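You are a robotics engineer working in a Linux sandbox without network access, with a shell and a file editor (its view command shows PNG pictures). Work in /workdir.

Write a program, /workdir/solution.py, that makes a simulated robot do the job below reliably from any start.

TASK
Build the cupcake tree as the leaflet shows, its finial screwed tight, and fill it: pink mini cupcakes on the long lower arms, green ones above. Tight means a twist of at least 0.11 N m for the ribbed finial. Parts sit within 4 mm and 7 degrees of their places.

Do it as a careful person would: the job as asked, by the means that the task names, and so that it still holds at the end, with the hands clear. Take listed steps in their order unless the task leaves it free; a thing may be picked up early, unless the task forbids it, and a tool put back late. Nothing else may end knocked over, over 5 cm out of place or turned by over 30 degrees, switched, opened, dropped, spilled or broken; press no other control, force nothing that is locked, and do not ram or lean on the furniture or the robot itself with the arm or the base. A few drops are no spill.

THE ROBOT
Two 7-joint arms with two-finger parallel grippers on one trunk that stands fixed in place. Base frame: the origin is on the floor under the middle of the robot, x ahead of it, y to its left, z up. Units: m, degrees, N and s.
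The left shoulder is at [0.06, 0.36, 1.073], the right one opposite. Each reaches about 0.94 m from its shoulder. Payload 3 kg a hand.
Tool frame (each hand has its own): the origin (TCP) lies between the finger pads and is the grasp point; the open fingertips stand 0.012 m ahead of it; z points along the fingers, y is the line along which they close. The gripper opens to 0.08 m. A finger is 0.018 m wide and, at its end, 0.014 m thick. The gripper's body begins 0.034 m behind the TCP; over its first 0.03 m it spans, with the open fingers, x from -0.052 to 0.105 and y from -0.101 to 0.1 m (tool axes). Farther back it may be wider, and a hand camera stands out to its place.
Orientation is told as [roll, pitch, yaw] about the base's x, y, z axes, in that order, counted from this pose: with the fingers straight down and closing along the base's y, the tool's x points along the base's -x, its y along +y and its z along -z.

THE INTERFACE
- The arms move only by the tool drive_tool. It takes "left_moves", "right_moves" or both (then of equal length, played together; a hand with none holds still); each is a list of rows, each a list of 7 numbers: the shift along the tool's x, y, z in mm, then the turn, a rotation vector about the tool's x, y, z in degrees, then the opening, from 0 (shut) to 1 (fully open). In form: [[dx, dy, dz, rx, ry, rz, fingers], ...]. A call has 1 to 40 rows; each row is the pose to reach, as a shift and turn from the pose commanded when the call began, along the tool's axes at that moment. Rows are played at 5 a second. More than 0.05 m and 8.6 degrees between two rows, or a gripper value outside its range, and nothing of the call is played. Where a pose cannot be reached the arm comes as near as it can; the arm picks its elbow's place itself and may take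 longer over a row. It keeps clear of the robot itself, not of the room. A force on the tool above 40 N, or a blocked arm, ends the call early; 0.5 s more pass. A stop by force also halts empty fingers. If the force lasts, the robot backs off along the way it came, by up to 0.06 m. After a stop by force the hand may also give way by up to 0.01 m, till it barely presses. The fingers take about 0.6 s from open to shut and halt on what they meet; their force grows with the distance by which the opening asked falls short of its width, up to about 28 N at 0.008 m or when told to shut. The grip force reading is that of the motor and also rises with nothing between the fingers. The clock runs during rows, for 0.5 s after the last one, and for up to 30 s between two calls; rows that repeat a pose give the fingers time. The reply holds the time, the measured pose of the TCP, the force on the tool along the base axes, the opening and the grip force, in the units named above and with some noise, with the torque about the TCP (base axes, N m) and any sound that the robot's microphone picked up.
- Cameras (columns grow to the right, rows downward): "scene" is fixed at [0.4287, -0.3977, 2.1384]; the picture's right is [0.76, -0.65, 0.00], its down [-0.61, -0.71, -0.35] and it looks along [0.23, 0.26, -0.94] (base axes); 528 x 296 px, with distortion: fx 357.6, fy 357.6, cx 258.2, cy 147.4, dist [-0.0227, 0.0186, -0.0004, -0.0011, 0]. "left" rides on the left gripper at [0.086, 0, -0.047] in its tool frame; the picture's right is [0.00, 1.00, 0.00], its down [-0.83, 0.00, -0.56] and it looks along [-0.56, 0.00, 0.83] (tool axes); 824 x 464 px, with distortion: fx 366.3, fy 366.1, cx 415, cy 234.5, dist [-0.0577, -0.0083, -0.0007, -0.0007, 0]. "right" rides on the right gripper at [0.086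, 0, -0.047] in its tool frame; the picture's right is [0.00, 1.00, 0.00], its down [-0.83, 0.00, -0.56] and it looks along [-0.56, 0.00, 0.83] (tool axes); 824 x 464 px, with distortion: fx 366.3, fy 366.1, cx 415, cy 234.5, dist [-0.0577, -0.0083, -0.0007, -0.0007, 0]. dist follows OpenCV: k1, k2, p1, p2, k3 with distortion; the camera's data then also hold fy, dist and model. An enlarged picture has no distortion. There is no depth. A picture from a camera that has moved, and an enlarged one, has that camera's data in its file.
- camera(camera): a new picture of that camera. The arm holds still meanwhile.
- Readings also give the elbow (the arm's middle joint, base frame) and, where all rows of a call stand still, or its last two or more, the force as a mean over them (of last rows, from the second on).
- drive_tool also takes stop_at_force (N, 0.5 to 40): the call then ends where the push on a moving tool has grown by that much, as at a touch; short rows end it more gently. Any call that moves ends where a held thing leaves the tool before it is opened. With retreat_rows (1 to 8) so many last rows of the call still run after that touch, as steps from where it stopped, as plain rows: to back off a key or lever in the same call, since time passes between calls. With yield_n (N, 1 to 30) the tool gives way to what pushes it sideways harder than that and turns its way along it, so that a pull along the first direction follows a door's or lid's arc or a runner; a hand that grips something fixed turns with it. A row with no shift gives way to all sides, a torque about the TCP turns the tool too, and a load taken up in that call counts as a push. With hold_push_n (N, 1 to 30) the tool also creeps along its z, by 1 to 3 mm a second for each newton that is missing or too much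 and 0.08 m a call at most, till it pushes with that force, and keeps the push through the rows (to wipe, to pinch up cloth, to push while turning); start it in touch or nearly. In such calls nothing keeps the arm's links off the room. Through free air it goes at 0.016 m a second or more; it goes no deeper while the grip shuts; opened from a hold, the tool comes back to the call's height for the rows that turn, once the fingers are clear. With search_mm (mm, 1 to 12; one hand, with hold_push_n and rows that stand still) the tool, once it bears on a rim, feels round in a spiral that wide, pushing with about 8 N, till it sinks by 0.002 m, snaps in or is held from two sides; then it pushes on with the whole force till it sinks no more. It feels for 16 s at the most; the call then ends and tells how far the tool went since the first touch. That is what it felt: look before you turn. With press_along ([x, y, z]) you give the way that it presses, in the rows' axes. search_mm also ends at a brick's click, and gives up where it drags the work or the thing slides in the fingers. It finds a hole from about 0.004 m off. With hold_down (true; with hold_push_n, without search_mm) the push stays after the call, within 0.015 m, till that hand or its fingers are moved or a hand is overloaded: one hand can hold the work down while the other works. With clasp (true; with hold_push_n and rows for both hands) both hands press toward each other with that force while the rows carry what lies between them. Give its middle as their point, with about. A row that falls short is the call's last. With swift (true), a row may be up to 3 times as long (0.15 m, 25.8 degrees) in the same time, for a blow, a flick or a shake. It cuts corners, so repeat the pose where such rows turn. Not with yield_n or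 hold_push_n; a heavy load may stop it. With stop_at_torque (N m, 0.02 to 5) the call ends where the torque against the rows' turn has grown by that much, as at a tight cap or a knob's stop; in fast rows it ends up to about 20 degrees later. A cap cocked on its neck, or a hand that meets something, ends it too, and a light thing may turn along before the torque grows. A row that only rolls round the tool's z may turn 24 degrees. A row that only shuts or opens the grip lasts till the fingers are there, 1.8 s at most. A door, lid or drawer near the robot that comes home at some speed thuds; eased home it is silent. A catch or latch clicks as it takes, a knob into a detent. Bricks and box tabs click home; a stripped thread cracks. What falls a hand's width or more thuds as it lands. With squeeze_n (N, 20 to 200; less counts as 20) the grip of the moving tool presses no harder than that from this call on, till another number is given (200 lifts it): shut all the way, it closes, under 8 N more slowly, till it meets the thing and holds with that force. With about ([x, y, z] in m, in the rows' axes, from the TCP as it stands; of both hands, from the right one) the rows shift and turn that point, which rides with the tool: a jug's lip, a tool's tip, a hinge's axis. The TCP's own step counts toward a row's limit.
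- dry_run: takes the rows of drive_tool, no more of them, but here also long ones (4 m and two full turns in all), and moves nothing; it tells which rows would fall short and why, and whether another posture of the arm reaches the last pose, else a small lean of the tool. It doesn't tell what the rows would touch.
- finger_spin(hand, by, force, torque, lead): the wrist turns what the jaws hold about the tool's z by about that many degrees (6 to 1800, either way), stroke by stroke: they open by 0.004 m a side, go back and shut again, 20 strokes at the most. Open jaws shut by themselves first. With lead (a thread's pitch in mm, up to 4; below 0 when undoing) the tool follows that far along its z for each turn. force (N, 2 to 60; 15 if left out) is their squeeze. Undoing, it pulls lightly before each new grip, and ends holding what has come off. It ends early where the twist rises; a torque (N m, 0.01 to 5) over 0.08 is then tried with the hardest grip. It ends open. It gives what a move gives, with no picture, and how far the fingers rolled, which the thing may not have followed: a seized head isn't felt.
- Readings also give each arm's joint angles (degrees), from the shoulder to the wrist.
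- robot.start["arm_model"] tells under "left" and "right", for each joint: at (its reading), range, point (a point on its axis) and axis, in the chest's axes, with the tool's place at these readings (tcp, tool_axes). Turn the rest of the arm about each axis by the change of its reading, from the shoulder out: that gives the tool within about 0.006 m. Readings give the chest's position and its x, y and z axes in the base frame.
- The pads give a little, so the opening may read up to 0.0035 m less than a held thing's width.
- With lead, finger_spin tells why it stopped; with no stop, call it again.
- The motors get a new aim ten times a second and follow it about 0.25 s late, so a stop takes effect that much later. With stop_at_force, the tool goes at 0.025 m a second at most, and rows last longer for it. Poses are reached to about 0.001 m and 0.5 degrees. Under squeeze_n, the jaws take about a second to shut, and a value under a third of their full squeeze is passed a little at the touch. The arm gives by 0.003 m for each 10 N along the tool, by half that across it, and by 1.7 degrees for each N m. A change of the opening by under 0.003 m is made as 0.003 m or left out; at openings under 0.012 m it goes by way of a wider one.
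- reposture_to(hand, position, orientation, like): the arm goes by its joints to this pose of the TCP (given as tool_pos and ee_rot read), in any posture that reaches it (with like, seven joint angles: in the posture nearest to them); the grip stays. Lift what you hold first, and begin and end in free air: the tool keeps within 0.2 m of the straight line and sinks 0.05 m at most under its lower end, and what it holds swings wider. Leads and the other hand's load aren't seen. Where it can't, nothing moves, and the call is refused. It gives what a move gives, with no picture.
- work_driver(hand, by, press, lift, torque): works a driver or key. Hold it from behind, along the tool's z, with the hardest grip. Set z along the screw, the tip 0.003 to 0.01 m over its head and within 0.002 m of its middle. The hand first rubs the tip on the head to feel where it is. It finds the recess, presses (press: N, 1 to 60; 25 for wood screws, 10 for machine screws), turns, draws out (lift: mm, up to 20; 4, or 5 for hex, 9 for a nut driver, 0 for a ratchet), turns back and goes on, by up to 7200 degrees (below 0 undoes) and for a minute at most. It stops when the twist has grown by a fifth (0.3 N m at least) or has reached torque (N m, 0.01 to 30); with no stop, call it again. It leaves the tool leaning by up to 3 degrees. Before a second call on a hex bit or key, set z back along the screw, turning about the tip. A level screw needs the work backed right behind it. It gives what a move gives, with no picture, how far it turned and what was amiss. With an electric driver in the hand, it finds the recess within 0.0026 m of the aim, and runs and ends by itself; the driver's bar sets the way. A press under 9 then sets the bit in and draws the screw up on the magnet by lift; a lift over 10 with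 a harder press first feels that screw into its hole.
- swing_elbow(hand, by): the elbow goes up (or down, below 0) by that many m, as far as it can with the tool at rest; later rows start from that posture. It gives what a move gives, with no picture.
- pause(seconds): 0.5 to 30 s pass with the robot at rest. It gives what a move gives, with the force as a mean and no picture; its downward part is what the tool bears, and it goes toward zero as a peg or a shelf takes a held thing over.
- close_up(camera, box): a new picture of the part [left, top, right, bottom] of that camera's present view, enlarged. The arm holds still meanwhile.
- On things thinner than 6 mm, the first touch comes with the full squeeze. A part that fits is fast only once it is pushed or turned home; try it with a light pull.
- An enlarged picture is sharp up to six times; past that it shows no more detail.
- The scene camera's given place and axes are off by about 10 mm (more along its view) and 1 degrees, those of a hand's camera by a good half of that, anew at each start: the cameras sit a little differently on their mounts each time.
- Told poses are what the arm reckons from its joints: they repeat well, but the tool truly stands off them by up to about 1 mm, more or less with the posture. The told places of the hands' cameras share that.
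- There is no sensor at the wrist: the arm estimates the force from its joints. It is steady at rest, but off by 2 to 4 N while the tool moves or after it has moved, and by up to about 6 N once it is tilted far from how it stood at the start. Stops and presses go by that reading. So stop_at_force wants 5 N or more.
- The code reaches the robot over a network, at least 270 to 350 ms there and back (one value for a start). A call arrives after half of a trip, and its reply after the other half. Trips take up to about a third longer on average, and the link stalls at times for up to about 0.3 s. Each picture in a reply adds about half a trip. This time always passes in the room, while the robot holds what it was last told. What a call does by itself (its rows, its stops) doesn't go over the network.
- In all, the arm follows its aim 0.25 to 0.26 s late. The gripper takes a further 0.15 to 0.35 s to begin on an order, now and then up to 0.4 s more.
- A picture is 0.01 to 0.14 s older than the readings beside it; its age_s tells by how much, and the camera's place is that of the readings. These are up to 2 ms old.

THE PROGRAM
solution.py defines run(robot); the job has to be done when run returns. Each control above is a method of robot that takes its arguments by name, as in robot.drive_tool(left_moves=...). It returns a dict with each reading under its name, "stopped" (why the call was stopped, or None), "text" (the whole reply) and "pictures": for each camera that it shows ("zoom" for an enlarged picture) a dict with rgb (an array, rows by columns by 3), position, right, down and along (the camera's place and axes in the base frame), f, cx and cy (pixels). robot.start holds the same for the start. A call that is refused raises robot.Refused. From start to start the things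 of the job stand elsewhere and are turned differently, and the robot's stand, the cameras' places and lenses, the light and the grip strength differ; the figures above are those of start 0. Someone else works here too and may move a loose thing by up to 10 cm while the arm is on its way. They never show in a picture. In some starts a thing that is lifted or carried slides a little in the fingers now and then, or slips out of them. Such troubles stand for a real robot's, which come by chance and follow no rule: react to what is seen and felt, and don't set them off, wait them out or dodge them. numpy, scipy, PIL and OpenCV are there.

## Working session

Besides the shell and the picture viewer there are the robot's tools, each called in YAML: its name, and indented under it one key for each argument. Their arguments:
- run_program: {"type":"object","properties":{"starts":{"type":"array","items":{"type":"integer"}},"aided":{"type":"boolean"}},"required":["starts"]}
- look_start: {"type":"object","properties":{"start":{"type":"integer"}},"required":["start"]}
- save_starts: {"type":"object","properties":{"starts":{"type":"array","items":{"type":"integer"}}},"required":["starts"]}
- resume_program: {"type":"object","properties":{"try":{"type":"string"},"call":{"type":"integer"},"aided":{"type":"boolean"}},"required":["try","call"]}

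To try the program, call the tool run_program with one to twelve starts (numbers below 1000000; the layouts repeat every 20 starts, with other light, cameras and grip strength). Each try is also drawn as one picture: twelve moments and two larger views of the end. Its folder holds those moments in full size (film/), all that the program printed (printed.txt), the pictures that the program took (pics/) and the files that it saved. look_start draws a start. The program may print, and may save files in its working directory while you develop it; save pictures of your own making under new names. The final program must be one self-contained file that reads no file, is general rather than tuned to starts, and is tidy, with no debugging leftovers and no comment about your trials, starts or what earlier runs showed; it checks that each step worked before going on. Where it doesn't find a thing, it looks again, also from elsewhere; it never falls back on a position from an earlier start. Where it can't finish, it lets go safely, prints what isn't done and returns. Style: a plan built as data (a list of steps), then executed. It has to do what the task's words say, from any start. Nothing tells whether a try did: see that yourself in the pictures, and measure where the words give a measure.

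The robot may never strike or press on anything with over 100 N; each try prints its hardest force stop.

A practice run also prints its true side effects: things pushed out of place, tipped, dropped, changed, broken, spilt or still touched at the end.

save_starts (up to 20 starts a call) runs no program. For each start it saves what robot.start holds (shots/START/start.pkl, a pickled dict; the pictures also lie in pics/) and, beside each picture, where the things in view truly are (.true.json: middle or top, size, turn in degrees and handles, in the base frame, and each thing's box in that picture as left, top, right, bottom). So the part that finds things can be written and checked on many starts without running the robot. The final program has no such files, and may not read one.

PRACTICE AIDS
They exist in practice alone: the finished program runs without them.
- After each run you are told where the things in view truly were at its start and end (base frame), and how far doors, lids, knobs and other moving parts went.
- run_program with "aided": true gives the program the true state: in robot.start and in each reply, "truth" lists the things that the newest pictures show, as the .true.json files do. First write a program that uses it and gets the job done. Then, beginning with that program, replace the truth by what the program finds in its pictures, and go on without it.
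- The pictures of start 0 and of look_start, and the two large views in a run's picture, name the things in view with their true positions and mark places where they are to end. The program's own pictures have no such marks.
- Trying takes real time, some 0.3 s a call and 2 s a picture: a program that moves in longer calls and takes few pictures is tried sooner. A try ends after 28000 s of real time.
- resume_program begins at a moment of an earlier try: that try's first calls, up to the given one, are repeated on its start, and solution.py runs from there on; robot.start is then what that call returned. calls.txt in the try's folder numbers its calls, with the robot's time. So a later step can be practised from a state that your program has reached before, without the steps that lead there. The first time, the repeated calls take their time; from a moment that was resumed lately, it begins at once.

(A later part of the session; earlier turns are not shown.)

View /workdir/runs/002_start1/pics/000_scene.png

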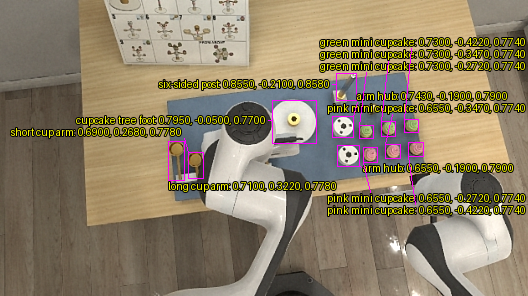

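View /workdir/runs/002_start1/pics/000_left.png

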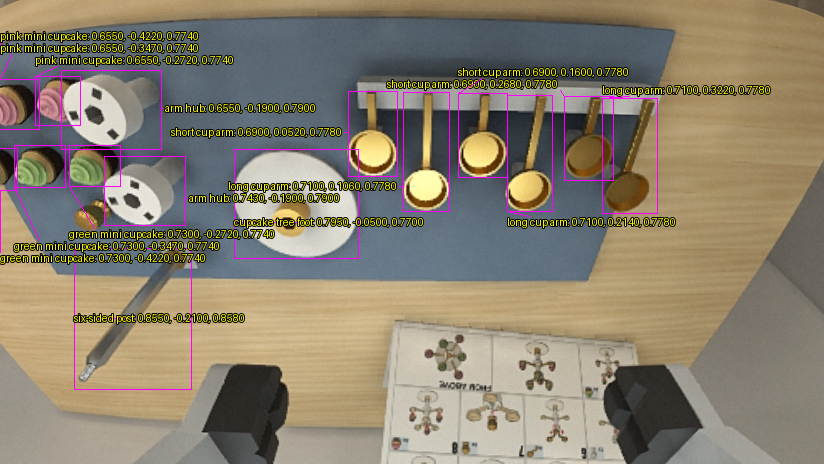

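```bash
cd /workdir; cat > tab.py <<'E'
import json,glob,pickle
for s in range(20):
    th={}
    for f in glob.glob(f'shots/{s}/pics/*.true.json'):
        for t in json.load(open(f))['things']:
            th[(t['name'],tuple(t['centre']))]=t
    d=pickle.load(open(f'shots/{s}/start.pkl','rb'))
    print('==',s,d['left_tool_pos'],d['right_tool_pos'],d['pictures']['scene']['position'],d['pictures']['scene']['rgb'].shape,d['pictures']['left']['rgb'].shape,d['pictures']['left']['f'], d['chest position'])
    for k in sorted(th):
        t=th[k]; print('  ',t['name'],t['centre'],t['size'],t['yaw'],t['foot_top_z'], {a:b for a,b in t.items() if a not in('name','centre','size','yaw','foot_top_z','box','tilt')} or '')
E
python3 tab.py | head -150; python3 tab.py | grep -E "==|foot|post"
```

```text
== 0 [0.5771, 0.1096, 1.0459] [0.4769, -0.2504, 1.0978] [ 0.4287 -0.3977  2.1384] (296, 528, 3) (464, 824, 3) 366.3 [-0.0001, -0.0001, 1.073]
   arm hub [0.655, -0.19, 0.79] [0.058, 0.058, 0.08] -90.0 [0.75, 0.83] 
   arm hub [0.743, -0.19, 0.79] [0.058, 0.058, 0.08] -90.0 [0.75, 0.83] 
   cupcake tree foot [0.795, -0.05, 0.77] [0.15, 0.15, 0.04] -60.0 [0.75, 0.79] 
   green mini cupcake [0.73, -0.422, 0.774] [0.045, 0.044, 0.049] -90.0 [0.75, 0.799] 
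   green mini cupcake [0.73, -0.347, 0.774] [0.045, 0.044, 0.049] -90.0 [0.75, 0.799] 
   green mini cupcake [0.73, -0.272, 0.774] [0.045, 0.044, 0.049] -90.0 [0.75, 0.799] 
   long cup arm [0.71, 0.106, 0.778] [0.118, 0.047, 0.045] 0.0 [0.756, 0.801] 
   long cup arm [0.71, 0.214, 0.778] [0.118, 0.047, 0.045] 0.0 [0.756, 0.801] 
   long cup arm [0.71, 0.322, 0.778] [0.118, 0.047, 0.045] 0.0 [0.756, 0.801] 
   pink mini cupcake [0.655, -0.422, 0.774] [0.045, 0.044, 0.049] -90.0 [0.75, 0.799] 
   pink mini cupcake [0.655, -0.347, 0.774] [0.045, 0.044, 0.049] -90.0 [0.75, 0.799] 
   pink mini cupcake [0.655, -0.272, 0.774] [0.045, 0.044, 0.049] -90.0 [0.75, 0.799] 
   short cup arm [0.69, 0.052, 0.778] [0.078, 0.047, 0.045] 0.0 [0.756, 0.801] 
   short cup arm [0.69, 0.16, 0.778] [0.078, 0.047, 0.045] 0.0 [0.756, 0.801] 
   short cup arm [0.69, 0.268, 0.778] [0.078, 0.047, 0.045] 0.0 [0.756, 0.801] 
   six-sided post [0.855, -0.21, 0.858] [0.028, 0.028, 0.208] -90.0 [0.754, 0.962] 
== 1 [0.6426, 0.0999, 1.1005] [0.5023, -0.2778, 1.0072] [0.5073 0.1034 1.9159] (296, 528, 3) (464, 824, 3) 366.3 [-0.0, -0.0, 1.0731]
   arm hub [0.655, -0.19, 0.79] [0.058, 0.058, 0.08] -90.0 [0.75, 0.83] 
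   arm hub [0.743, -0.19, 0.79] [0.058, 0.058, 0.08] -90.0 [0.75, 0.83] 
   cupcake tree foot [0.795, -0.05, 0.77] [0.15, 0.15, 0.04] -60.0 [0.75, 0.79] 
   green mini cupcake [0.73, -0.422, 0.774] [0.045, 0.044, 0.049] -90.0 [0.75, 0.799] 
   green mini cupcake [0.73, -0.347, 0.774] [0.045, 0.044, 0.049] -90.0 [0.75, 0.799] 
   green mini cupcake [0.73, -0.272, 0.774] [0.045, 0.044, 0.049] -90.0 [0.75, 0.799] 
   long cup arm [0.71, 0.106, 0.778] [0.118, 0.047, 0.045] 0.0 [0.756, 0.801] 
   long cup arm [0.71, 0.214, 0.778] [0.118, 0.047, 0.045] 0.0 [0.756, 0.801] 
   long cup arm [0.71, 0.322, 0.778] [0.118, 0.047, 0.045] 0.0 [0.756, 0.801] 
   pink mini cupcake [0.655, -0.422, 0.774] [0.045, 0.044, 0.049] -90.0 [0.75, 0.799] 
   pink mini cupcake [0.655, -0.347, 0.774] [0.045, 0.044, 0.049] -90.0 [0.75, 0.799] 
   pink mini cupcake [0.655, -0.272, 0.774] [0.045, 0.044, 0.049] -90.0 [0.75, 0.799] 
   short cup arm [0.69, 0.052, 0.778] [0.078, 0.047, 0.045] 0.0 [0.756, 0.801] 
   short cup arm [0.69, 0.16, 0.778] [0.078, 0.047, 0.045] 0.0 [0.756, 0.801] 
   short cup arm [0.69, 0.268, 0.778] [0.078, 0.047, 0.045] 0.0 [0.756, 0.801] 
   six-sided post [0.855, -0.21, 0.858] [0.028, 0.028, 0.208] -90.0 [0.754, 0.962] 
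== 2 [0.5364, 0.1151, 1.0413] [0.5656, -0.3938, 1.1086] [0.4923 0.2291 1.8792] (296, 528, 3) (464, 824, 3) 366.3 [-0.0001, -0.0, 1.0729]
   arm hub [0.655, -0.19, 0.79] [0.058, 0.058, 0.08] -90.0 [0.75, 0.83] 
   arm hub [0.743, -0.19, 0.79] [0.058, 0.058, 0.08] -90.0 [0.75, 0.83] 
   cupcake tree foot [0.795, -0.05, 0.77] [0.15, 0.15, 0.04] -60.0 [0.75, 0.79] 
   green mini cupcake [0.73, -0.422, 0.774] [0.045, 0.044, 0.049] -90.0 [0.75, 0.799] 
   green mini cupcake [0.73, -0.347, 0.774] [0.045, 0.044, 0.049] -90.0 [0.75, 0.799] 
   green mini cupcake [0.73, -0.272, 0.774] [0.045, 0.044, 0.049] -90.0 [0.75, 0.799] 
   long cup arm [0.71, 0.106, 0.778] [0.118, 0.047, 0.045] 0.0 [0.756, 0.801] 
   long cup arm [0.71, 0.214, 0.778] [0.118, 0.047, 0.045] 0.0 [0.756, 0.801] 
   long cup arm [0.71, 0.322, 0.778] [0.118, 0.047, 0.045] 0.0 [0.756, 0.801] 
   pink mini cupcake [0.655, -0.422, 0.774] [0.045, 0.044, 0.049] -90.0 [0.75, 0.799] 
   pink mini cupcake [0.655, -0.347, 0.774] [0.045, 0.044, 0.049] -90.0 [0.75, 0.799] 
   pink mini cupcake [0.655, -0.272, 0.774] [0.045, 0.044, 0.049] -90.0 [0.75, 0.799] 
   short cup arm [0.69, 0.052, 0.778] [0.078, 0.047, 0.045] 0.0 [0.756, 0.801] 
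   short cup arm [0.69, 0.16, 0.778] [0.078, 0.047, 0.045] 0.0 [0.756, 0.801] 
   short cup arm [0.69, 0.268, 0.778] [0.078, 0.047, 0.045] 0.0 [0.756, 0.801] 
   six-sided post [0.855, -0.21, 0.858] [0.028, 0.028, 0.208] -90.0 [0.754, 0.962] 
== 3 [0.406, 0.0609, 1.0952] [0.4844, -0.2976, 1.0415] [0.2789 0.9555 1.6907] (296, 528, 3) (464, 824, 3) 366.3 [-0.0, 0.0001, 1.0731]
   arm hub [0.655, -0.19, 0.79] [0.058, 0.058, 0.08] -90.0 [0.75, 0.83] 
   arm hub [0.743, -0.19, 0.79] [0.058, 0.058, 0.08] -90.0 [0.75, 0.83] 
   cupcake tree foot [0.795, -0.05, 0.77] [0.15, 0.15, 0.04] -60.0 [0.75, 0.79] 
   green mini cupcake [0.73, -0.422, 0.774] [0.045, 0.044, 0.049] -90.0 [0.75, 0.799] 
   green mini cupcake [0.73, -0.347, 0.774] [0.045, 0.044, 0.049] -90.0 [0.75, 0.799] 
   green mini cupcake [0.73, -0.272, 0.774] [0.045, 0.044, 0.049] -90.0 [0.75, 0.799] 
   long cup arm [0.71, 0.106, 0.778] [0.118, 0.047, 0.045] 0.0 [0.756, 0.801] 
   long cup arm [0.71, 0.214, 0.778] [0.118, 0.047, 0.045] 0.0 [0.756, 0.801] 
   long cup arm [0.71, 0.322, 0.778] [0.118, 0.047, 0.045] 0.0 [0.756, 0.801] 
   pink mini cupcake [0.655, -0.422, 0.774] [0.045, 0.044, 0.049] -90.0 [0.75, 0.799] 
   pink mini cupcake [0.655, -0.347, 0.774] [0.045, 0.044, 0.049] -90.0 [0.75, 0.799] 
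   pink mini cupcake [0.655, -0.272, 0.774] [0.045, 0.044, 0.049] -90.0 [0.75, 0.799] 
   short cup arm [0.69, 0.052, 0.778] [0.078, 0.047, 0.045] 0.0 [0.756, 0.801] 
   short cup arm [0.69, 0.16, 0.778] [0.078, 0.047, 0.045] 0.0 [0.756, 0.801] 
   short cup arm [0.69, 0.268, 0.778] [0.078, 0.047, 0.045] 0.0 [0.756, 0.801] 
   six-sided post [0.855, -0.21, 0.858] [0.028, 0.028, 0.208] -90.0 [0.754, 0.962] 
== 4 [0.5111, 0.0856, 1.0286] [0.5191, -0.3944, 1.1053] [0.4996 0.5969 1.7007] (296, 528, 3) (464, 824, 3) 366.3 [-0.0, 0.0001, 1.073]
   arm hub [0.655, -0.19, 0.79] [0.058, 0.058, 0.08] -90.0 [0.75, 0.83] 
   arm hub [0.743, -0.19, 0.79] [0.058, 0.058, 0.08] -90.0 [0.75, 0.83] 
   cupcake tree foot [0.795, -0.05, 0.77] [0.15, 0.15, 0.04] -60.0 [0.75, 0.79] 
   green mini cupcake [0.73, -0.422, 0.774] [0.045, 0.044, 0.049] -90.0 [0.75, 0.799] 
   green mini cupcake [0.73, -0.347, 0.774] [0.045, 0.044, 0.049] -90.0 [0.75, 0.799] 
   green mini cupcake [0.73, -0.272, 0.774] [0.045, 0.044, 0.049] -90.0 [0.75, 0.799] 
   long cup arm [0.71, 0.106, 0.778] [0.118, 0.047, 0.045] 0.0 [0.756, 0.801] 
   long cup arm [0.71, 0.214, 0.778] [0.118, 0.047, 0.045] 0.0 [0.756, 0.801] 
   long cup arm [0.71, 0.322, 0.778] [0.118, 0.047, 0.045] 0.0 [0.756, 0.801] 
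   pink mini cupcake [0.655, -0.422, 0.774] [0.045, 0.044, 0.049] -90.0 [0.75, 0.799] 
   pink mini cupcake [0.655, -0.347, 0.774] [0.045, 0.044, 0.049] -90.0 [0.75, 0.799] 
   pink mini cupcake [0.655, -0.272, 0.774] [0.045, 0.044, 0.049] -90.0 [0.75, 0.799] 
   short cup arm [0.69, 0.052, 0.778] [0.078, 0.047, 0.045] 0.0 [0.756, 0.801] 
   short cup arm [0.69, 0.16, 0.778] [0.078, 0.047, 0.045] 0.0 [0.756, 0.801] 
   short cup arm [0.69, 0.268, 0.778] [0.078, 0.047, 0.045] 0.0 [0.756, 0.801] 
   six-sided post [0.855, -0.21, 0.858] [0.028, 0.028, 0.208] -90.0 [0.754, 0.962] 
== 5 [0.5508, 0.1852, 1.1084] [0.5523, -0.3657, 1.0085] [0.54   0.1783 1.9199] (296, 528, 3) (464, 824, 3) 366.3 [-0.0001, 0.0001, 1.0729]
   arm hub [0.655, -0.19, 0.79] [0.058, 0.058, 0.08] -90.0 [0.75, 0.83] 
   arm hub [0.743, -0.19, 0.79] [0.058, 0.058, 0.08] -90.0 [0.75, 0.83] 
   cupcake tree foot [0.795, -0.05, 0.77] [0.15, 0.15, 0.04] -60.0 [0.75, 0.79] 
   green mini cupcake [0.73, -0.422, 0.774] [0.045, 0.044, 0.049] -90.0 [0.75, 0.799] 
   green mini cupcake [0.73, -0.347, 0.774] [0.045, 0.044, 0.049] -90.0 [0.75, 0.799] 
   green mini cupcake [0.73, -0.272, 0.774] [0.045, 0.044, 0.049] -90.0 [0.75, 0.799] 
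   long cup arm [0.71, 0.106, 0.778] [0.118, 0.047, 0.045] 0.0 [0.756, 0.801] 
   long cup arm [0.71, 0.214, 0.778] [0.118, 0.047, 0.045] 0.0 [0.756, 0.801] 
   long cup arm [0.71, 0.322, 0.778] [0.118, 0.047, 0.045] 0.0 [0.756, 0.801] 
   pink mini cupcake [0.655, -0.422, 0.774] [0.045, 0.044, 0.049] -90.0 [0.75, 0.799] 
   pink mini cupcake [0.655, -0.347, 0.774] [0.045, 0.044, 0.049] -90.0 [0.75, 0.799] 
   pink mini cupcake [0.655, -0.272, 0.774] [0.045, 0.044, 0.049] -90.0 [0.75, 0.799] 
   short cup arm [0.69, 0.052, 0.778] [0.078, 0.047, 0.045] 0.0 [0.756, 0.801] 
   short cup arm [0.69, 0.16, 0.778] [0.078, 0.047, 0.045] 0.0 [0.756, 0.801] 
   short cup arm [0.69, 0.268, 0.778] [0.078, 0.047, 0.045] 0.0 [0.756, 0.801] 
   six-sided post [0.855, -0.21, 0.858] [0.028, 0.028, 0.208] -90.0 [0.754, 0.962] 
== 6 [0.5738, 0.1982, 1.0127] [0.6124, -0.3043, 1.0741] [0.4598 0.1406 1.8854] (296, 528, 3) (464, 824, 3) 366.3 [-0.0, -0.0001, 1.0731]
   arm hub [0.655, -0.19, 0.79] [0.058, 0.058, 0.08] -90.0 [0.75, 0.83] 
   arm hub [0.743, -0.19, 0.79] [0.058, 0.058, 0.08] -90.0 [0.75, 0.83] 
   cupcake tree foot [0.795, -0.05, 0.77] [0.15, 0.15, 0.04] -60.0 [0.75, 0.79] 
   green mini cupcake [0.73, -0.422, 0.774] [0.045, 0.044, 0.049] -90.0 [0.75, 0.799] 
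   green mini cupcake [0.73, -0.347, 0.774] [0.045, 0.044, 0.049] -90.0 [0.75, 0.799] 
   green mini cupcake [0.73, -0.272, 0.774] [0.045, 0.044, 0.049] -90.0 [0.75, 0.799] 
   long cup arm [0.71, 0.106, 0.778] [0.118, 0.047, 0.045] 0.0 [0.756, 0.801] 
   long cup arm [0.71, 0.214, 0.778] [0.118, 0.047, 0.045] 0.0 [0.756, 0.801] 
   long cup arm [0.71, 0.322, 0.778] [0.118, 0.047, 0.045] 0.0 [0.756, 0.801] 
   pink mini cupcake [0.655, -0.422, 0.774] [0.045, 0.044, 0.049] -90.0 [0.75, 0.799] 
   pink mini cupcake [0.655, -0.347, 0.774] [0.045, 0.044, 0.049] -90.0 [0.75, 0.799] 
   pink mini cupcake [0.655, -0.272, 0.774] [0.045, 0.044, 0.049] -90.0 [0.75, 0.799] 
   short cup arm [0.69, 0.052, 0.778] [0.078, 0.047, 0.045] 0.0 [0.756, 0.801] 
   short cup arm [0.69, 0.16, 0.778] [0.078, 0.047, 0.045] 0.0 [0.756, 0.801] 
   short cup arm [0.69, 0.268, 0.778] [0.078, 0.047, 0.045] 0.0 [0.756, 0.801] 
   six-sided post [0.855, -0.21, 0.858] [0.028, 0.028, 0.208] -90.0 [0.754, 0.962] 
== 7 [0.4074, 0.5955, 1.0651] [0.6129, -0.3254, 1.0681] [0.457  0.1077 1.9584] (296, 528, 3) (464, 824, 3) 366.3 [-0.0, 0.0001, 1.0731]
   arm hub [0.655, -0.19, 0.79] [0.058, 0.058, 0.08] -90.0 [0.75, 0.83] 
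   arm hub [0.743, -0.19, 0.79] [0.058, 0.058, 0.08] -90.0 [0.75, 0.83] 
   cupcake tree foot [0.795, -0.05, 0.77] [0.15, 0.15, 0.04] -60.0 [0.75, 0.79] 
   green mini cupcake [0.73, -0.422, 0.774] [0.045, 0.044, 0.049] -90.0 [0.75, 0.799] 
   green mini cupcake [0.73, -0.347, 0.774] [0.045, 0.044, 0.049] -90.0 [0.75, 0.799] 
   green mini cupcake [0.73, -0.272, 0.774] [0.045, 0.044, 0.049] -90.0 [0.75, 0.799] 
   long cup arm [0.71, 0.106, 0.778] [0.118, 0.047, 0.045] 0.0 [0.756, 0.801] 
   long cup arm [0.71, 0.214, 0.778] [0.118, 0.047, 0.045] 0.0 [0.756, 0.801] 
   long cup arm [0.71, 0.322, 0.778] [0.118, 0.047, 0.045] 0.0 [0.756, 0.801] 
   pink mini cupcake [0.655, -0.422, 0.774] [0.045, 0.044, 0.049] -90.0 [0.75, 0.799] 
   pink mini cupcake [0.655, -0.347, 0.774] [0.045, 0.044, 0.049] -90.0 [0.75, 0.799] 
   pink mini cupcake [0.655, -0.272, 0.774] [0.045, 0.044, 0.049] -90.0 [0.75, 0.799] 
   short cup arm [0.69, 0.052, 0.778] [0.078, 0.047, 0.045] 0.0 [0.756, 0.801] 
   short cup arm [0.69, 0.16, 0.778] [0.078, 0.047, 0.045] 0.0 [0.756, 0.801] 
   short cup arm [0.69, 0.268, 0.778] [0.078, 0.047, 0.045] 0.0 [0.756, 0.801] 
   six-sided post [0.855, -0.21, 0.858] [0.028, 0.028, 0.208] -90.0 [0.754, 0.962] 
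== 8 [0.5935, 0.1454, 1.0799] [0.4515, -0.2852, 1.0704] [0.5752 0.3289 1.8721] (296, 528, 3) (464, 824, 3) 366.3 [0.0001, -0.0, 1.073]
   arm hub [0.655, -0.19, 0.79] [0.058, 0.058, 0.08] -90.0 [0.75, 0.83] 
   arm hub [0.743, -0.19, 0.79] [0.058, 0.058, 0.08] -90.0 [0.75, 0.83] 
   cupcake tree foot [0.795, -0.05, 0.77] [0.15, 0.15, 0.04] -60.0 [0.75, 0.79] 
   green mini cupcake [0.73, -0.422, 0.774] [0.045, 0.044, 0.049] -90.0 [0.75, 0.799] 
   green mini cupcake [0.73, -0.347, 0.774] [0.045, 0.044, 0.049] -90.0 [0.75, 0.799] 
   green mini cupcake [0.73, -0.272, 0.774] [0.045, 0.044, 0.049] -90.0 [0.75, 0.799] 
   long cup arm [0.71, 0.106, 0.778] [0.118, 0.047, 0.045] 0.0 [0.756, 0.801] 
   long cup arm [0.71, 0.214, 0.778] [0.118, 0.047, 0.045] 0.0 [0.756, 0.801] 
   long cup arm [0.71, 0.322, 0.778] [0.118, 0.047, 0.045] 0.0 [0.756, 0.801] 
   pink mini cupcake [0.655, -0.422, 0.774] [0.045, 0.044, 0.049] -90.0 [0.75, 0.799] 
   pink mini cupcake [0.655, -0.347, 0.774] [0.045, 0.044, 0.049] -90.0 [0.75, 0.799] 
   pink mini cupcake [0.655, -0.272, 0.774] [0.045, 0.044, 0.049] -90.0 [0.75, 0.799] 
   short cup arm [0.69, 0.052, 0.778] [0.078, 0.047, 0.045] 0.0 [0.756, 0.801] 
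== 0 [0.5771, 0.1096, 1.0459] [0.4769, -0.2504, 1.0978] [ 0.4287 -0.3977  2.1384] (296, 528, 3) (464, 824, 3) 366.3 [-0.0001, -0.0001, 1.073]
   cupcake tree foot [0.795, -0.05, 0.77] [0.15, 0.15, 0.04] -60.0 [0.75, 0.79] 
   six-sided post [0.855, -0.21, 0.858] [0.028, 0.028, 0.208] -90.0 [0.754, 0.962] 
== 1 [0.6426, 0.0999, 1.1005] [0.5023, -0.2778, 1.0072] [0.5073 0.1034 1.9159] (296, 528, 3) (464, 824, 3) 366.3 [-0.0, -0.0, 1.0731]
   cupcake tree foot [0.795, -0.05, 0.77] [0.15, 0.15, 0.04] -60.0 [0.75, 0.79] 
   six-sided post [0.855, -0.21, 0.858] [0.028, 0.028, 0.208] -90.0 [0.754, 0.962] 
== 2 [0.5364, 0.1151, 1.0413] [0.5656, -0.3938, 1.1086] [0.4923 0.2291 1.8792] (296, 528, 3) (464, 824, 3) 366.3 [-0.0001, -0.0, 1.0729]
   cupcake tree foot [0.795, -0.05, 0.77] [0.15, 0.15, 0.04] -60.0 [0.75, 0.79] 
   six-sided post [0.855, -0.21, 0.858] [0.028, 0.028, 0.208] -90.0 [0.754, 0.962] 
== 3 [0.406, 0.0609, 1.0952] [0.4844, -0.2976, 1.0415] [0.2789 0.9555 1.6907] (296, 528, 3) (464, 824, 3) 366.3 [-0.0, 0.0001, 1.0731]
   cupcake tree foot [0.795, -0.05, 0.77] [0.15, 0.15, 0.04] -60.0 [0.75, 0.79] 
   six-sided post [0.855, -0.21, 0.858] [0.028, 0.028, 0.208] -90.0 [0.754, 0.962] 
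== 4 [0.5111, 0.0856, 1.0286] [0.5191, -0.3944, 1.1053] [0.4996 0.5969 1.7007] (296, 528, 3) (464, 824, 3) 366.3 [-0.0, 0.0001, 1.073]
   cupcake tree foot [0.795, -0.05, 0.77] [0.15, 0.15, 0.04] -60.0 [0.75, 0.79] 
   six-sided post [0.855, -0.21, 0.858] [0.028, 0.028, 0.208] -90.0 [0.754, 0.962] 
== 5 [0.5508, 0.1852, 1.1084] [0.5523, -0.3657, 1.0085] [0.54   0.1783 1.9199] (296, 528, 3) (464, 824, 3) 366.3 [-0.0001, 0.0001, 1.0729]
   cupcake tree foot [0.795, -0.05, 0.77] [0.15, 0.15, 0.04] -60.0 [0.75, 0.79] 
   six-sided post [0.855, -0.21, 0.858] [0.028, 0.028, 0.208] -90.0 [0.754, 0.962] 
== 6 [0.5738, 0.1982, 1.0127] [0.6124, -0.3043, 1.0741] [0.4598 0.1406 1.8854] (296, 528, 3) (464, 824, 3) 366.3 [-0.0, -0.0001, 1.0731]
   cupcake tree foot [0.795, -0.05, 0.77] [0.15, 0.15, 0.04] -60.0 [0.75, 0.79] 
   six-sided post [0.855, -0.21, 0.858] [0.028, 0.028, 0.208] -90.0 [0.754, 0.962] 
== 7 [0.4074, 0.5955, 1.0651] [0.6129, -0.3254, 1.0681] [0.457  0.1077 1.9584] (296, 528, 3) (464, 824, 3) 366.3 [-0.0, 0.0001, 1.0731]
   cupcake tree foot [0.795, -0.05, 0.77] [0.15, 0.15, 0.04] -60.0 [0.75, 0.79] 
   six-sided post [0.855, -0.21, 0.858] [0.028, 0.028, 0.208] -90.0 [0.754, 0.962] 
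== 8 [0.5935, 0.1454, 1.0799] [0.4515, -0.2852, 1.0704] [0.5752 0.3289 1.8721] (296, 528, 3) (464, 824, 3) 366.3 [0.0001, -0.0, 1.073]
   cupcake tree foot [0.795, -0.05, 0.77] [0.15, 0.15, 0.04] -60.0 [0.75, 0.79] 
   six-sided post [0.855, -0.21, 0.858] [0.028, 0.028, 0.208] -90.0 [0.754, 0.962] 
== 9 [0.5468, 0.1061, 1.1028] [0.4399, -0.3106, 1.0093] [0.4709 0.0912 1.8781] (296, 528, 3) (464, 824, 3) 366.3 [-0.0, -0.0, 1.073]
   cupcake tree foot [0.795, -0.05, 0.77] [0.15, 0.15, 0.04] -60.0 [0.75, 0.79] 
   six-sided post [0.855, -0.21, 0.858] [0.028, 0.028, 0.208] -90.0 [0.754, 0.962] 
== 10 [0.5725, 0.1202, 1.0082] [0.4211, -0.3018, 1.0377] [0.752  0.8417 1.5549] (296, 528, 3) (464, 824, 3) 366.3 [-0.0002, 0.0, 1.073]
   cupcake tree foot [0.795, -0.05, 0.77] [0.15, 0.15, 0.04] -60.0 [0.75, 0.79] 
   six-sided post [0.855, -0.21, 0.858] [0.028, 0.028, 0.208] -90.0 [0.754, 0.962] 
== 11 [0.6073, 0.1274, 1.0698] [0.5239, -0.3365, 1.0944] [ 0.5711 -0.3203  1.8492] (296, 528, 3) (464, 824, 3) 366.3 [-0.0, 0.0001, 1.0729]
   cupcake tree foot [0.795, -0.05, 0.77] [0.15, 0.15, 0.04] -60.0 [0.75, 0.79] 
   six-sided post [0.855, -0.21, 0.858] [0.028, 0.028, 0.208] -90.0 [0.754, 0.962] 
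== 12 [0.5907, 0.1537, 1.1155] [0.5627, -0.327, 1.04] [ 0.5441 -0.1964  1.8687] (296, 528, 3) (464, 824, 3) 366.3 [0.0001, 0.0, 1.0729]
   cupcake tree foot [0.795, -0.05, 0.77] [0.15, 0.15, 0.04] -60.0 [0.75, 0.79] 
   six-sided post [0.855, -0.21, 0.858] [0.028, 0.028, 0.208] -90.0 [0.754, 0.962] 
== 13 [0.6236, 0.1942, 1.0696] [0.5316, -0.403, 1.1006] [ 0.551  -0.1365  1.8824] (296, 528, 3) (464, 824, 3) 366.3 [0.0001, 0.0, 1.0729]
   cupcake tree foot [0.795, -0.05, 0.77] [0.15, 0.15, 0.04] -60.0 [0.75, 0.79] 
   six-sided post [0.855, -0.21, 0.858] [0.028, 0.028, 0.208] -90.0 [0.754, 0.962] 
== 14 [0.527, 0.1211, 1.0164] [0.5395, -0.3316, 1.1018] [0.4787 0.0975 1.8495] (296, 528, 3) (464, 824, 3) 366.3 [0.0001, 0.0, 1.073]
   cupcake tree foot [0.795, -0.05, 0.77] [0.15, 0.15, 0.04] -60.0 [0.75, 0.79] 
   six-sided post [0.855, -0.21, 0.858] [0.028, 0.028, 0.208] -90.0 [0.754, 0.962] 
== 15 [0.5367, 0.1222, 1.0713] [0.4948, -0.2973, 1.026] [0.4751 0.1378 1.8861] (296, 528, 3) (464, 824, 3) 366.3 [0.0001, 0.0002, 1.0728]
   cupcake tree foot [0.795, -0.05, 0.77] [0.15, 0.15, 0.04] -60.0 [0.75, 0.79] 
   six-sided post [0.855, -0.21, 0.858] [0.028, 0.028, 0.208] -90.0 [0.754, 0.962] 
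== 16 [0.4058, 0.0597, 1.1156] [0.4516, -0.2861, 1.1008] [ 0.4436 -0.0617  1.8726] (296, 528, 3) (464, 824, 3) 366.3 [-0.0, 0.0001, 1.0729]
   cupcake tree foot [0.795, -0.05, 0.77] [0.15, 0.15, 0.04] -60.0 [0.75, 0.79] 
   six-sided post [0.855, -0.21, 0.858] [0.028, 0.028, 0.208] -90.0 [0.754, 0.962] 
== 17 [0.6383, 0.1198, 1.049] [0.516, -0.2594, 1.0928] [0.5627 0.1314 1.8648] (296, 528, 3) (464, 824, 3) 366.3 [0.0, -0.0, 1.0732]
   cupcake tree foot [0.795, -0.05, 0.77] [0.15, 0.15, 0.04] -60.0 [0.75, 0.79] 
   six-sided post [0.855, -0.21, 0.858] [0.028, 0.028, 0.208] -90.0 [0.754, 0.962] 
== 18 [0.5893, 0.1142, 1.0738] [0.4689, -0.2919, 1.0157] [0.3482 0.2318 2.2181] (296, 528, 3) (464, 824, 3) 366.3 [-0.0002, -0.0001, 1.073]
   cupcake tree foot [0.795, -0.05, 0.77] [0.15, 0.15, 0.04] -60.0 [0.75, 0.79] 
   six-sided post [0.855, -0.21, 0.858] [0.028, 0.028, 0.208] -90.0 [0.754, 0.962] 
== 19 [0.528, 0.1426, 1.0912] [0.5133, -0.3284, 1.0538] [0.7009 0.8317 1.4322] (296, 528, 3) (464, 824, 3) 366.3 [-0.0002, 0.0002, 1.0731]
   cupcake tree foot [0.795, -0.05, 0.77] [0.15, 0.15, 0.04] -60.0 [0.75, 0.79] 
   six-sided post [0.855, -0.21, 0.858] [0.028, 0.028, 0.208] -90.0 [0.754, 0.962] Traceback (most recent call last):
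  File "/workdir/tab.py", line 8, in <module>
    print('==',s,d['left_tool_pos'],d['right_tool_pos'],d['pictures']['scene']['position'],d['pictures']['scene']['rgb'].shape,d['pictures']['left']['rgb'].shape,d['pictures']['left']['f'], d['chest position'])
    ~~~~~^^^^^^^^^^^^^^^^^^^^^^^^^^^^^^^^^^^^^^^^^^^^^^^^^^^^^^^^^^^^^^^^^^^^^^^^^^^^^^^^^^^^^^^^^^^^^^^^^^^^^^^^^^^^^^^^^^^^^^^^^^^^^^^^^^^^^^^^^^^^^^^^^^^^^^^^^^^^^^^^^^^^^^^^^^^^^^^^^^^^^^^^^^^^^^^^^^^^^^^^^
BrokenPipeError: [Errno 32] Broken pipe
```

```bash
cd /workdir; python3 tab.py 2>/dev/null| grep -v "==" | sort | uniq -c; python3 - <<'E'
from PIL import Image
import pickle
for cam,sc in (('left',0.5),('right',0.5),('scene',0.78)):
    W,H=412,232
    im=Image.new('RGB',(W*4,H*5))
    for s in range(20):
        d=pickle.load(open(f'shots/{s}/start.pkl','rb'))
        im.paste(Image.fromarray(d['pictures'][cam]['rgb']).resize((W,H),Image.LANCZOS),((s%4)*W,(s//4)*H))
    im.save(f'pics/all_{cam}.png')
E
```

```text
     20    arm hub [0.655, -0.19, 0.79] [0.058, 0.058, 0.08] -90.0 [0.75, 0.83] 
     20    arm hub [0.743, -0.19, 0.79] [0.058, 0.058, 0.08] -90.0 [0.75, 0.83] 
     20    cupcake tree foot [0.795, -0.05, 0.77] [0.15, 0.15, 0.04] -60.0 [0.75, 0.79] 
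     20    green mini cupcake [0.73, -0.272, 0.774] [0.045, 0.044, 0.049] -90.0 [0.75, 0.799] 
     20    green mini cupcake [0.73, -0.347, 0.774] [0.045, 0.044, 0.049] -90.0 [0.75, 0.799] 
     20    green mini cupcake [0.73, -0.422, 0.774] [0.045, 0.044, 0.049] -90.0 [0.75, 0.799] 
     20    long cup arm [0.71, 0.106, 0.778] [0.118, 0.047, 0.045] 0.0 [0.756, 0.801] 
     20    long cup arm [0.71, 0.214, 0.778] [0.118, 0.047, 0.045] 0.0 [0.756, 0.801] 
     20    long cup arm [0.71, 0.322, 0.778] [0.118, 0.047, 0.045] 0.0 [0.756, 0.801] 
     20    pink mini cupcake [0.655, -0.272, 0.774] [0.045, 0.044, 0.049] -90.0 [0.75, 0.799] 
     20    pink mini cupcake [0.655, -0.347, 0.774] [0.045, 0.044, 0.049] -90.0 [0.75, 0.799] 
     20    pink mini cupcake [0.655, -0.422, 0.774] [0.045, 0.044, 0.049] -90.0 [0.75, 0.799] 
     20    short cup arm [0.69, 0.052, 0.778] [0.078, 0.047, 0.045] 0.0 [0.756, 0.801] 
     20    short cup arm [0.69, 0.16, 0.778] [0.078, 0.047, 0.045] 0.0 [0.756, 0.801] 
     20    short cup arm [0.69, 0.268, 0.778] [0.078, 0.047, 0.045] 0.0 [0.756, 0.801] 
     20    six-sided post [0.855, -0.21, 0.858] [0.028, 0.028, 0.208] -90.0 [0.754, 0.962] 
```

View /workdir/pics/all_scene.png

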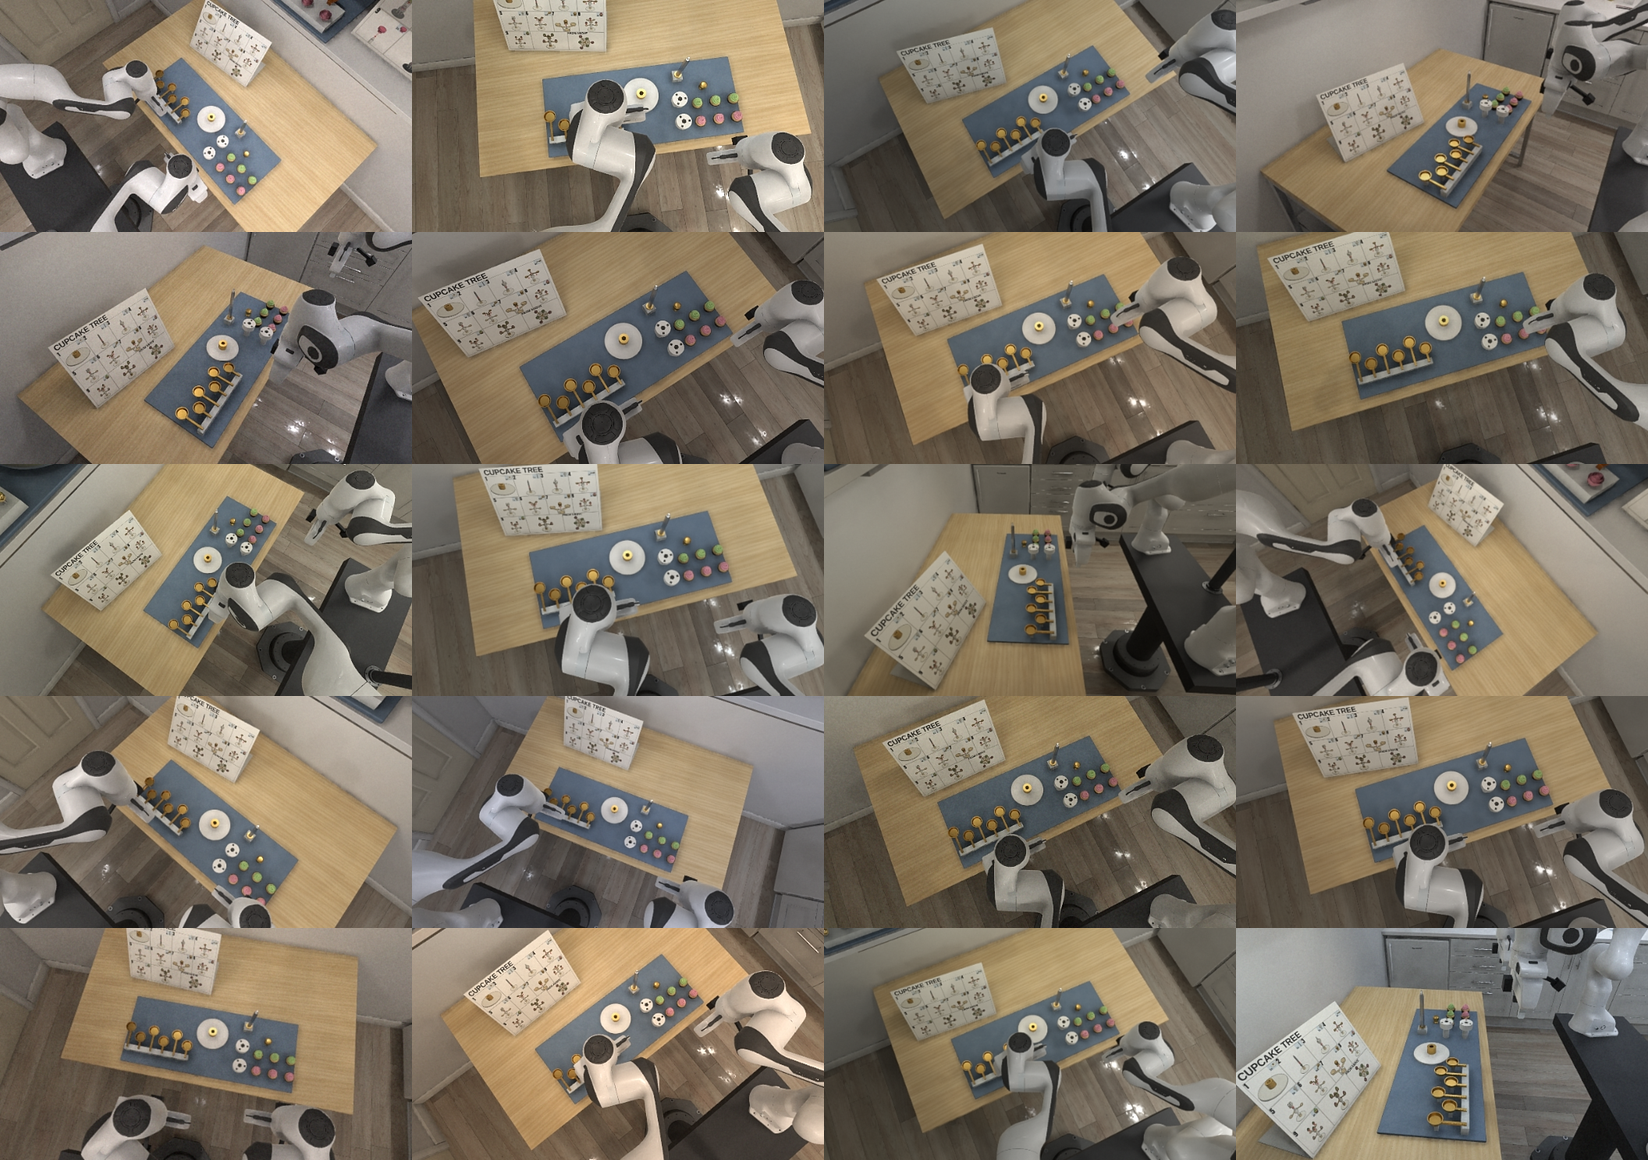

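View /workdir/pics/all_right.png

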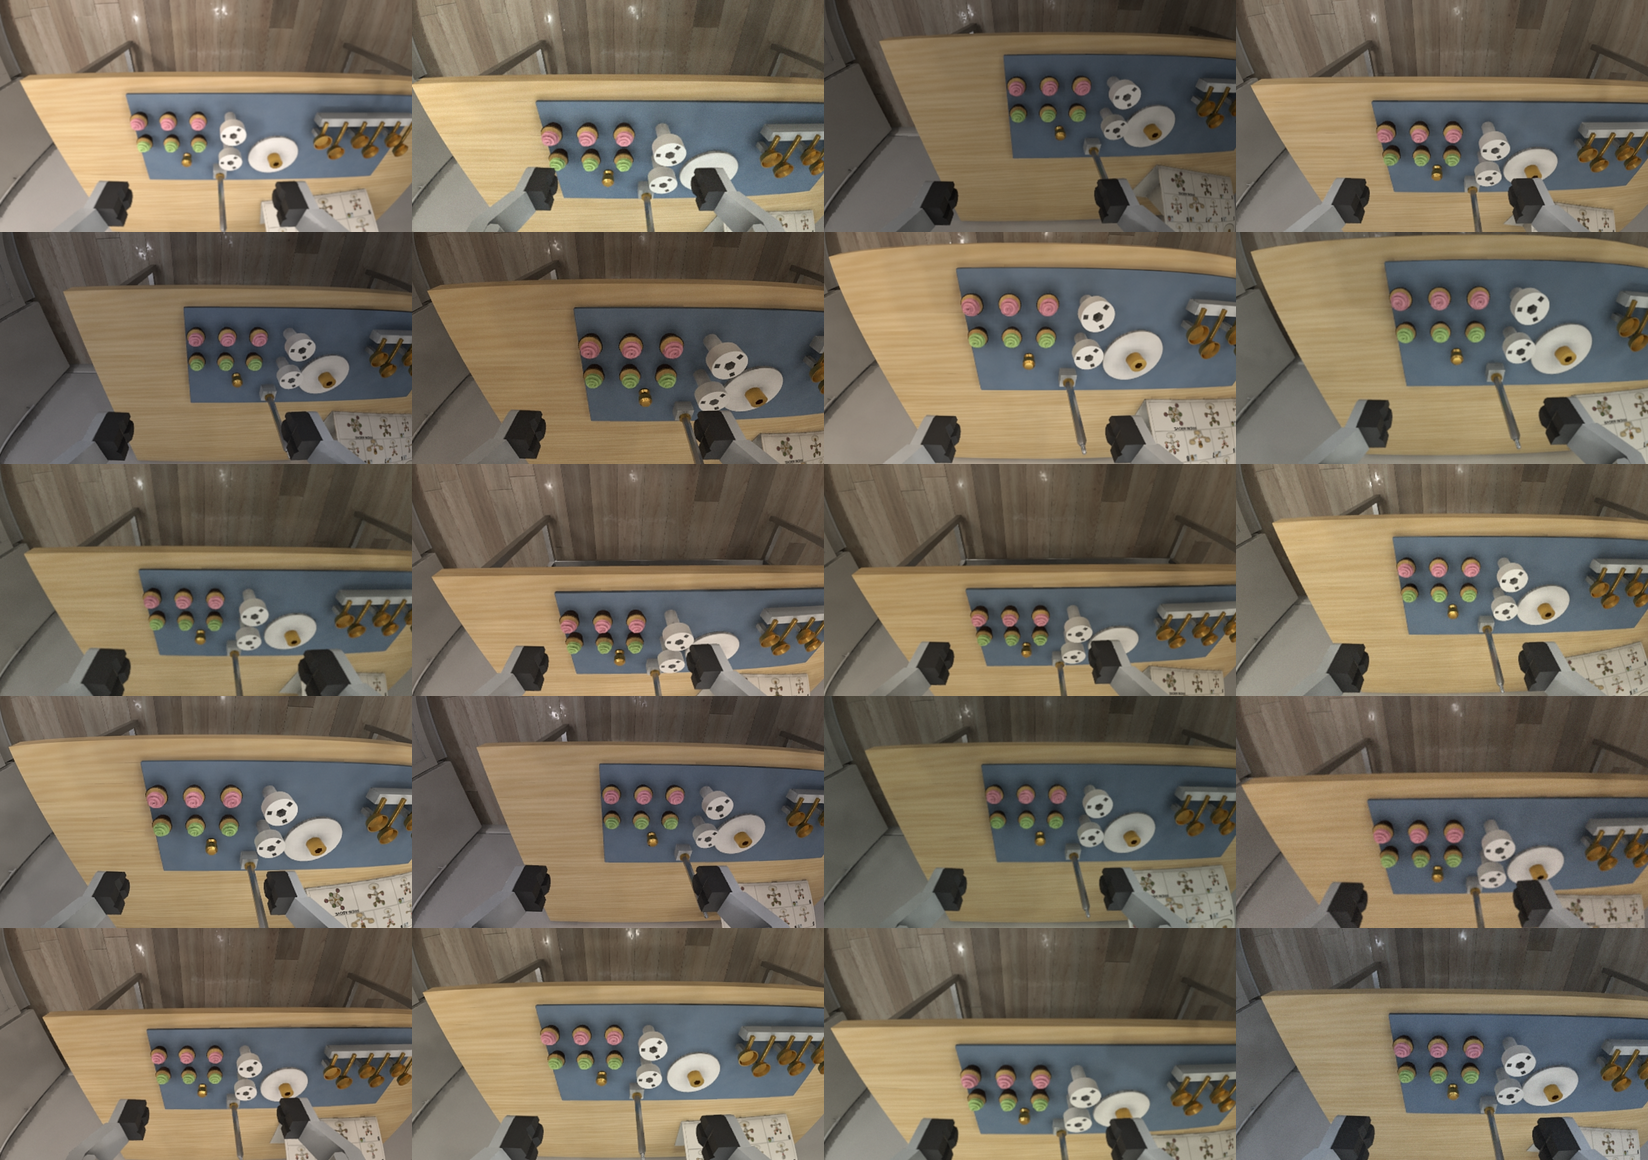

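```bash
cd /workdir; mkdir -p dev; cat > dev/base.py <<'E'
import numpy as np, cv2, pickle
from scipy.spatial.transform import Rotation as Rot
R0=np.diag([-1.,1.,-1.])
def rot(roll=0,pitch=0,yaw=0): return Rot.from_euler('xyz',[roll,pitch,yaw],degrees=True).as_matrix()@R0
class Bot:
    def __init__(s,robot):
        s.r=robot; s.last=robot.start; s.n=0
        s.open={h:min(1,robot.start[h+'_gripper_width']/0.08) for h in('left','right')}
    def pose(s,h): return np.array(s.last[h+'_tool_pos']),rot(*s.last[h+'_ee_rot'])
    def call(s,name,**k):
        r=getattr(s.r,name)(**k)
        if 'left_tool_pos' in r: s.last=r
        return r
    def rows(s,h,p,R,g=None,step=0.04,ang=8.0):
        p0,Rc=s.pose(h)
        if R is None: R=Rc
        d=Rc.T@(np.array(p)-p0); w=Rot.from_matrix(Rc.T@R).as_rotvec(degrees=True)
        n=max(1,int(np.ceil(max(np.linalg.norm(d)/step,np.linalg.norm(w)/ang))))
        if g is not None: s.open[h]=g
        return [[*map(float,d*1000*i/n),*map(float,w*i/n),float(s.open[h])] for i in range(1,n+1)]
    def go(s,h,p,R=None,g=None,step=0.04,ang=8.0,hold=0,**k):
        rows=s.rows(h,p,R,g,step,ang); rows+= [rows[-1]]*hold
        r=s.call('drive_tool',**{h+'_moves':rows},**k)
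        s.show(h,r); return r
    def show(s,h,r):
        print('t',r['time_s'],h,r[h+'_tool_pos'],r[h+'_ee_rot'],'F',r[h+'_force'],'M',r[h+'_moment'],'w',r[h+'_gripper_width'],r[h+'_gripper_force'],'J',r[h+'_joint angles'],'STOP',r['stopped'],list(r.get('pictures',{})), r['text'].split('time_s')[0][:300].replace('\n',' | '))
    def pic(s,cam,name=None,box=None):
        r=s.call('camera',camera=cam) if box is None else s.call('close_up',camera=cam,box=[int(b) for b in box])
        p=r['pictures'][cam if box is None else 'zoom']
        if name:
            cv2.imwrite(name+'.png',p['rgb'][...,::-1]); pickle.dump((p,{k:v for k,v in s.last.items() if k!='pictures'}),open(name+'.pkl','wb'))
        return p
def project(p,X):
    X=np.atleast_2d(np.array(X,float))-p['position']
    c=X@np.array([p['right'],p['down'],p['along']]).T
    x,y=c[:,0]/c[:,2],c[:,1]/c[:,2]
    if p.get('dist') is not None:
        k1,k2,p1,p2,k3=p['dist']; r2=x*x+y*y; f=1+k1*r2+k2*r2*r2+k3*r2**3
        x,y=x*f+2*p1*x*y+p2*(r2+2*x*x),y*f+p1*(r2+2*y*y)+2*p2*x*y
    return np.stack([p['cx']+p['f']*x,p['cy']+p.get('fy',p['f'])*y],1)
E
cat > dev/e1.py <<'E'
def run(robot):
    b=Bot(robot)
    print(dir(robot))
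    r=b.go('left',[0.72,0.2,1.08],rot(0,-25,0))
    print(r['text'])
    p=b.pic('left','leaf')
    print({k:v for k,v in p.items() if k!='rgb'})
    b.go('left',[0.78,0.25,1.05],rot(0,-25,10))
    p=b.pic('left','leaf2')
    z=b.pic('left','leaf2z',[212,120,612,345])
    print({k:v for k,v in z.items() if k!='rgb'},z['rgb'].shape)
    print(b.last['text'])
E
cat dev/base.py dev/e1.py > solution.py
```

```text
(no output)
```

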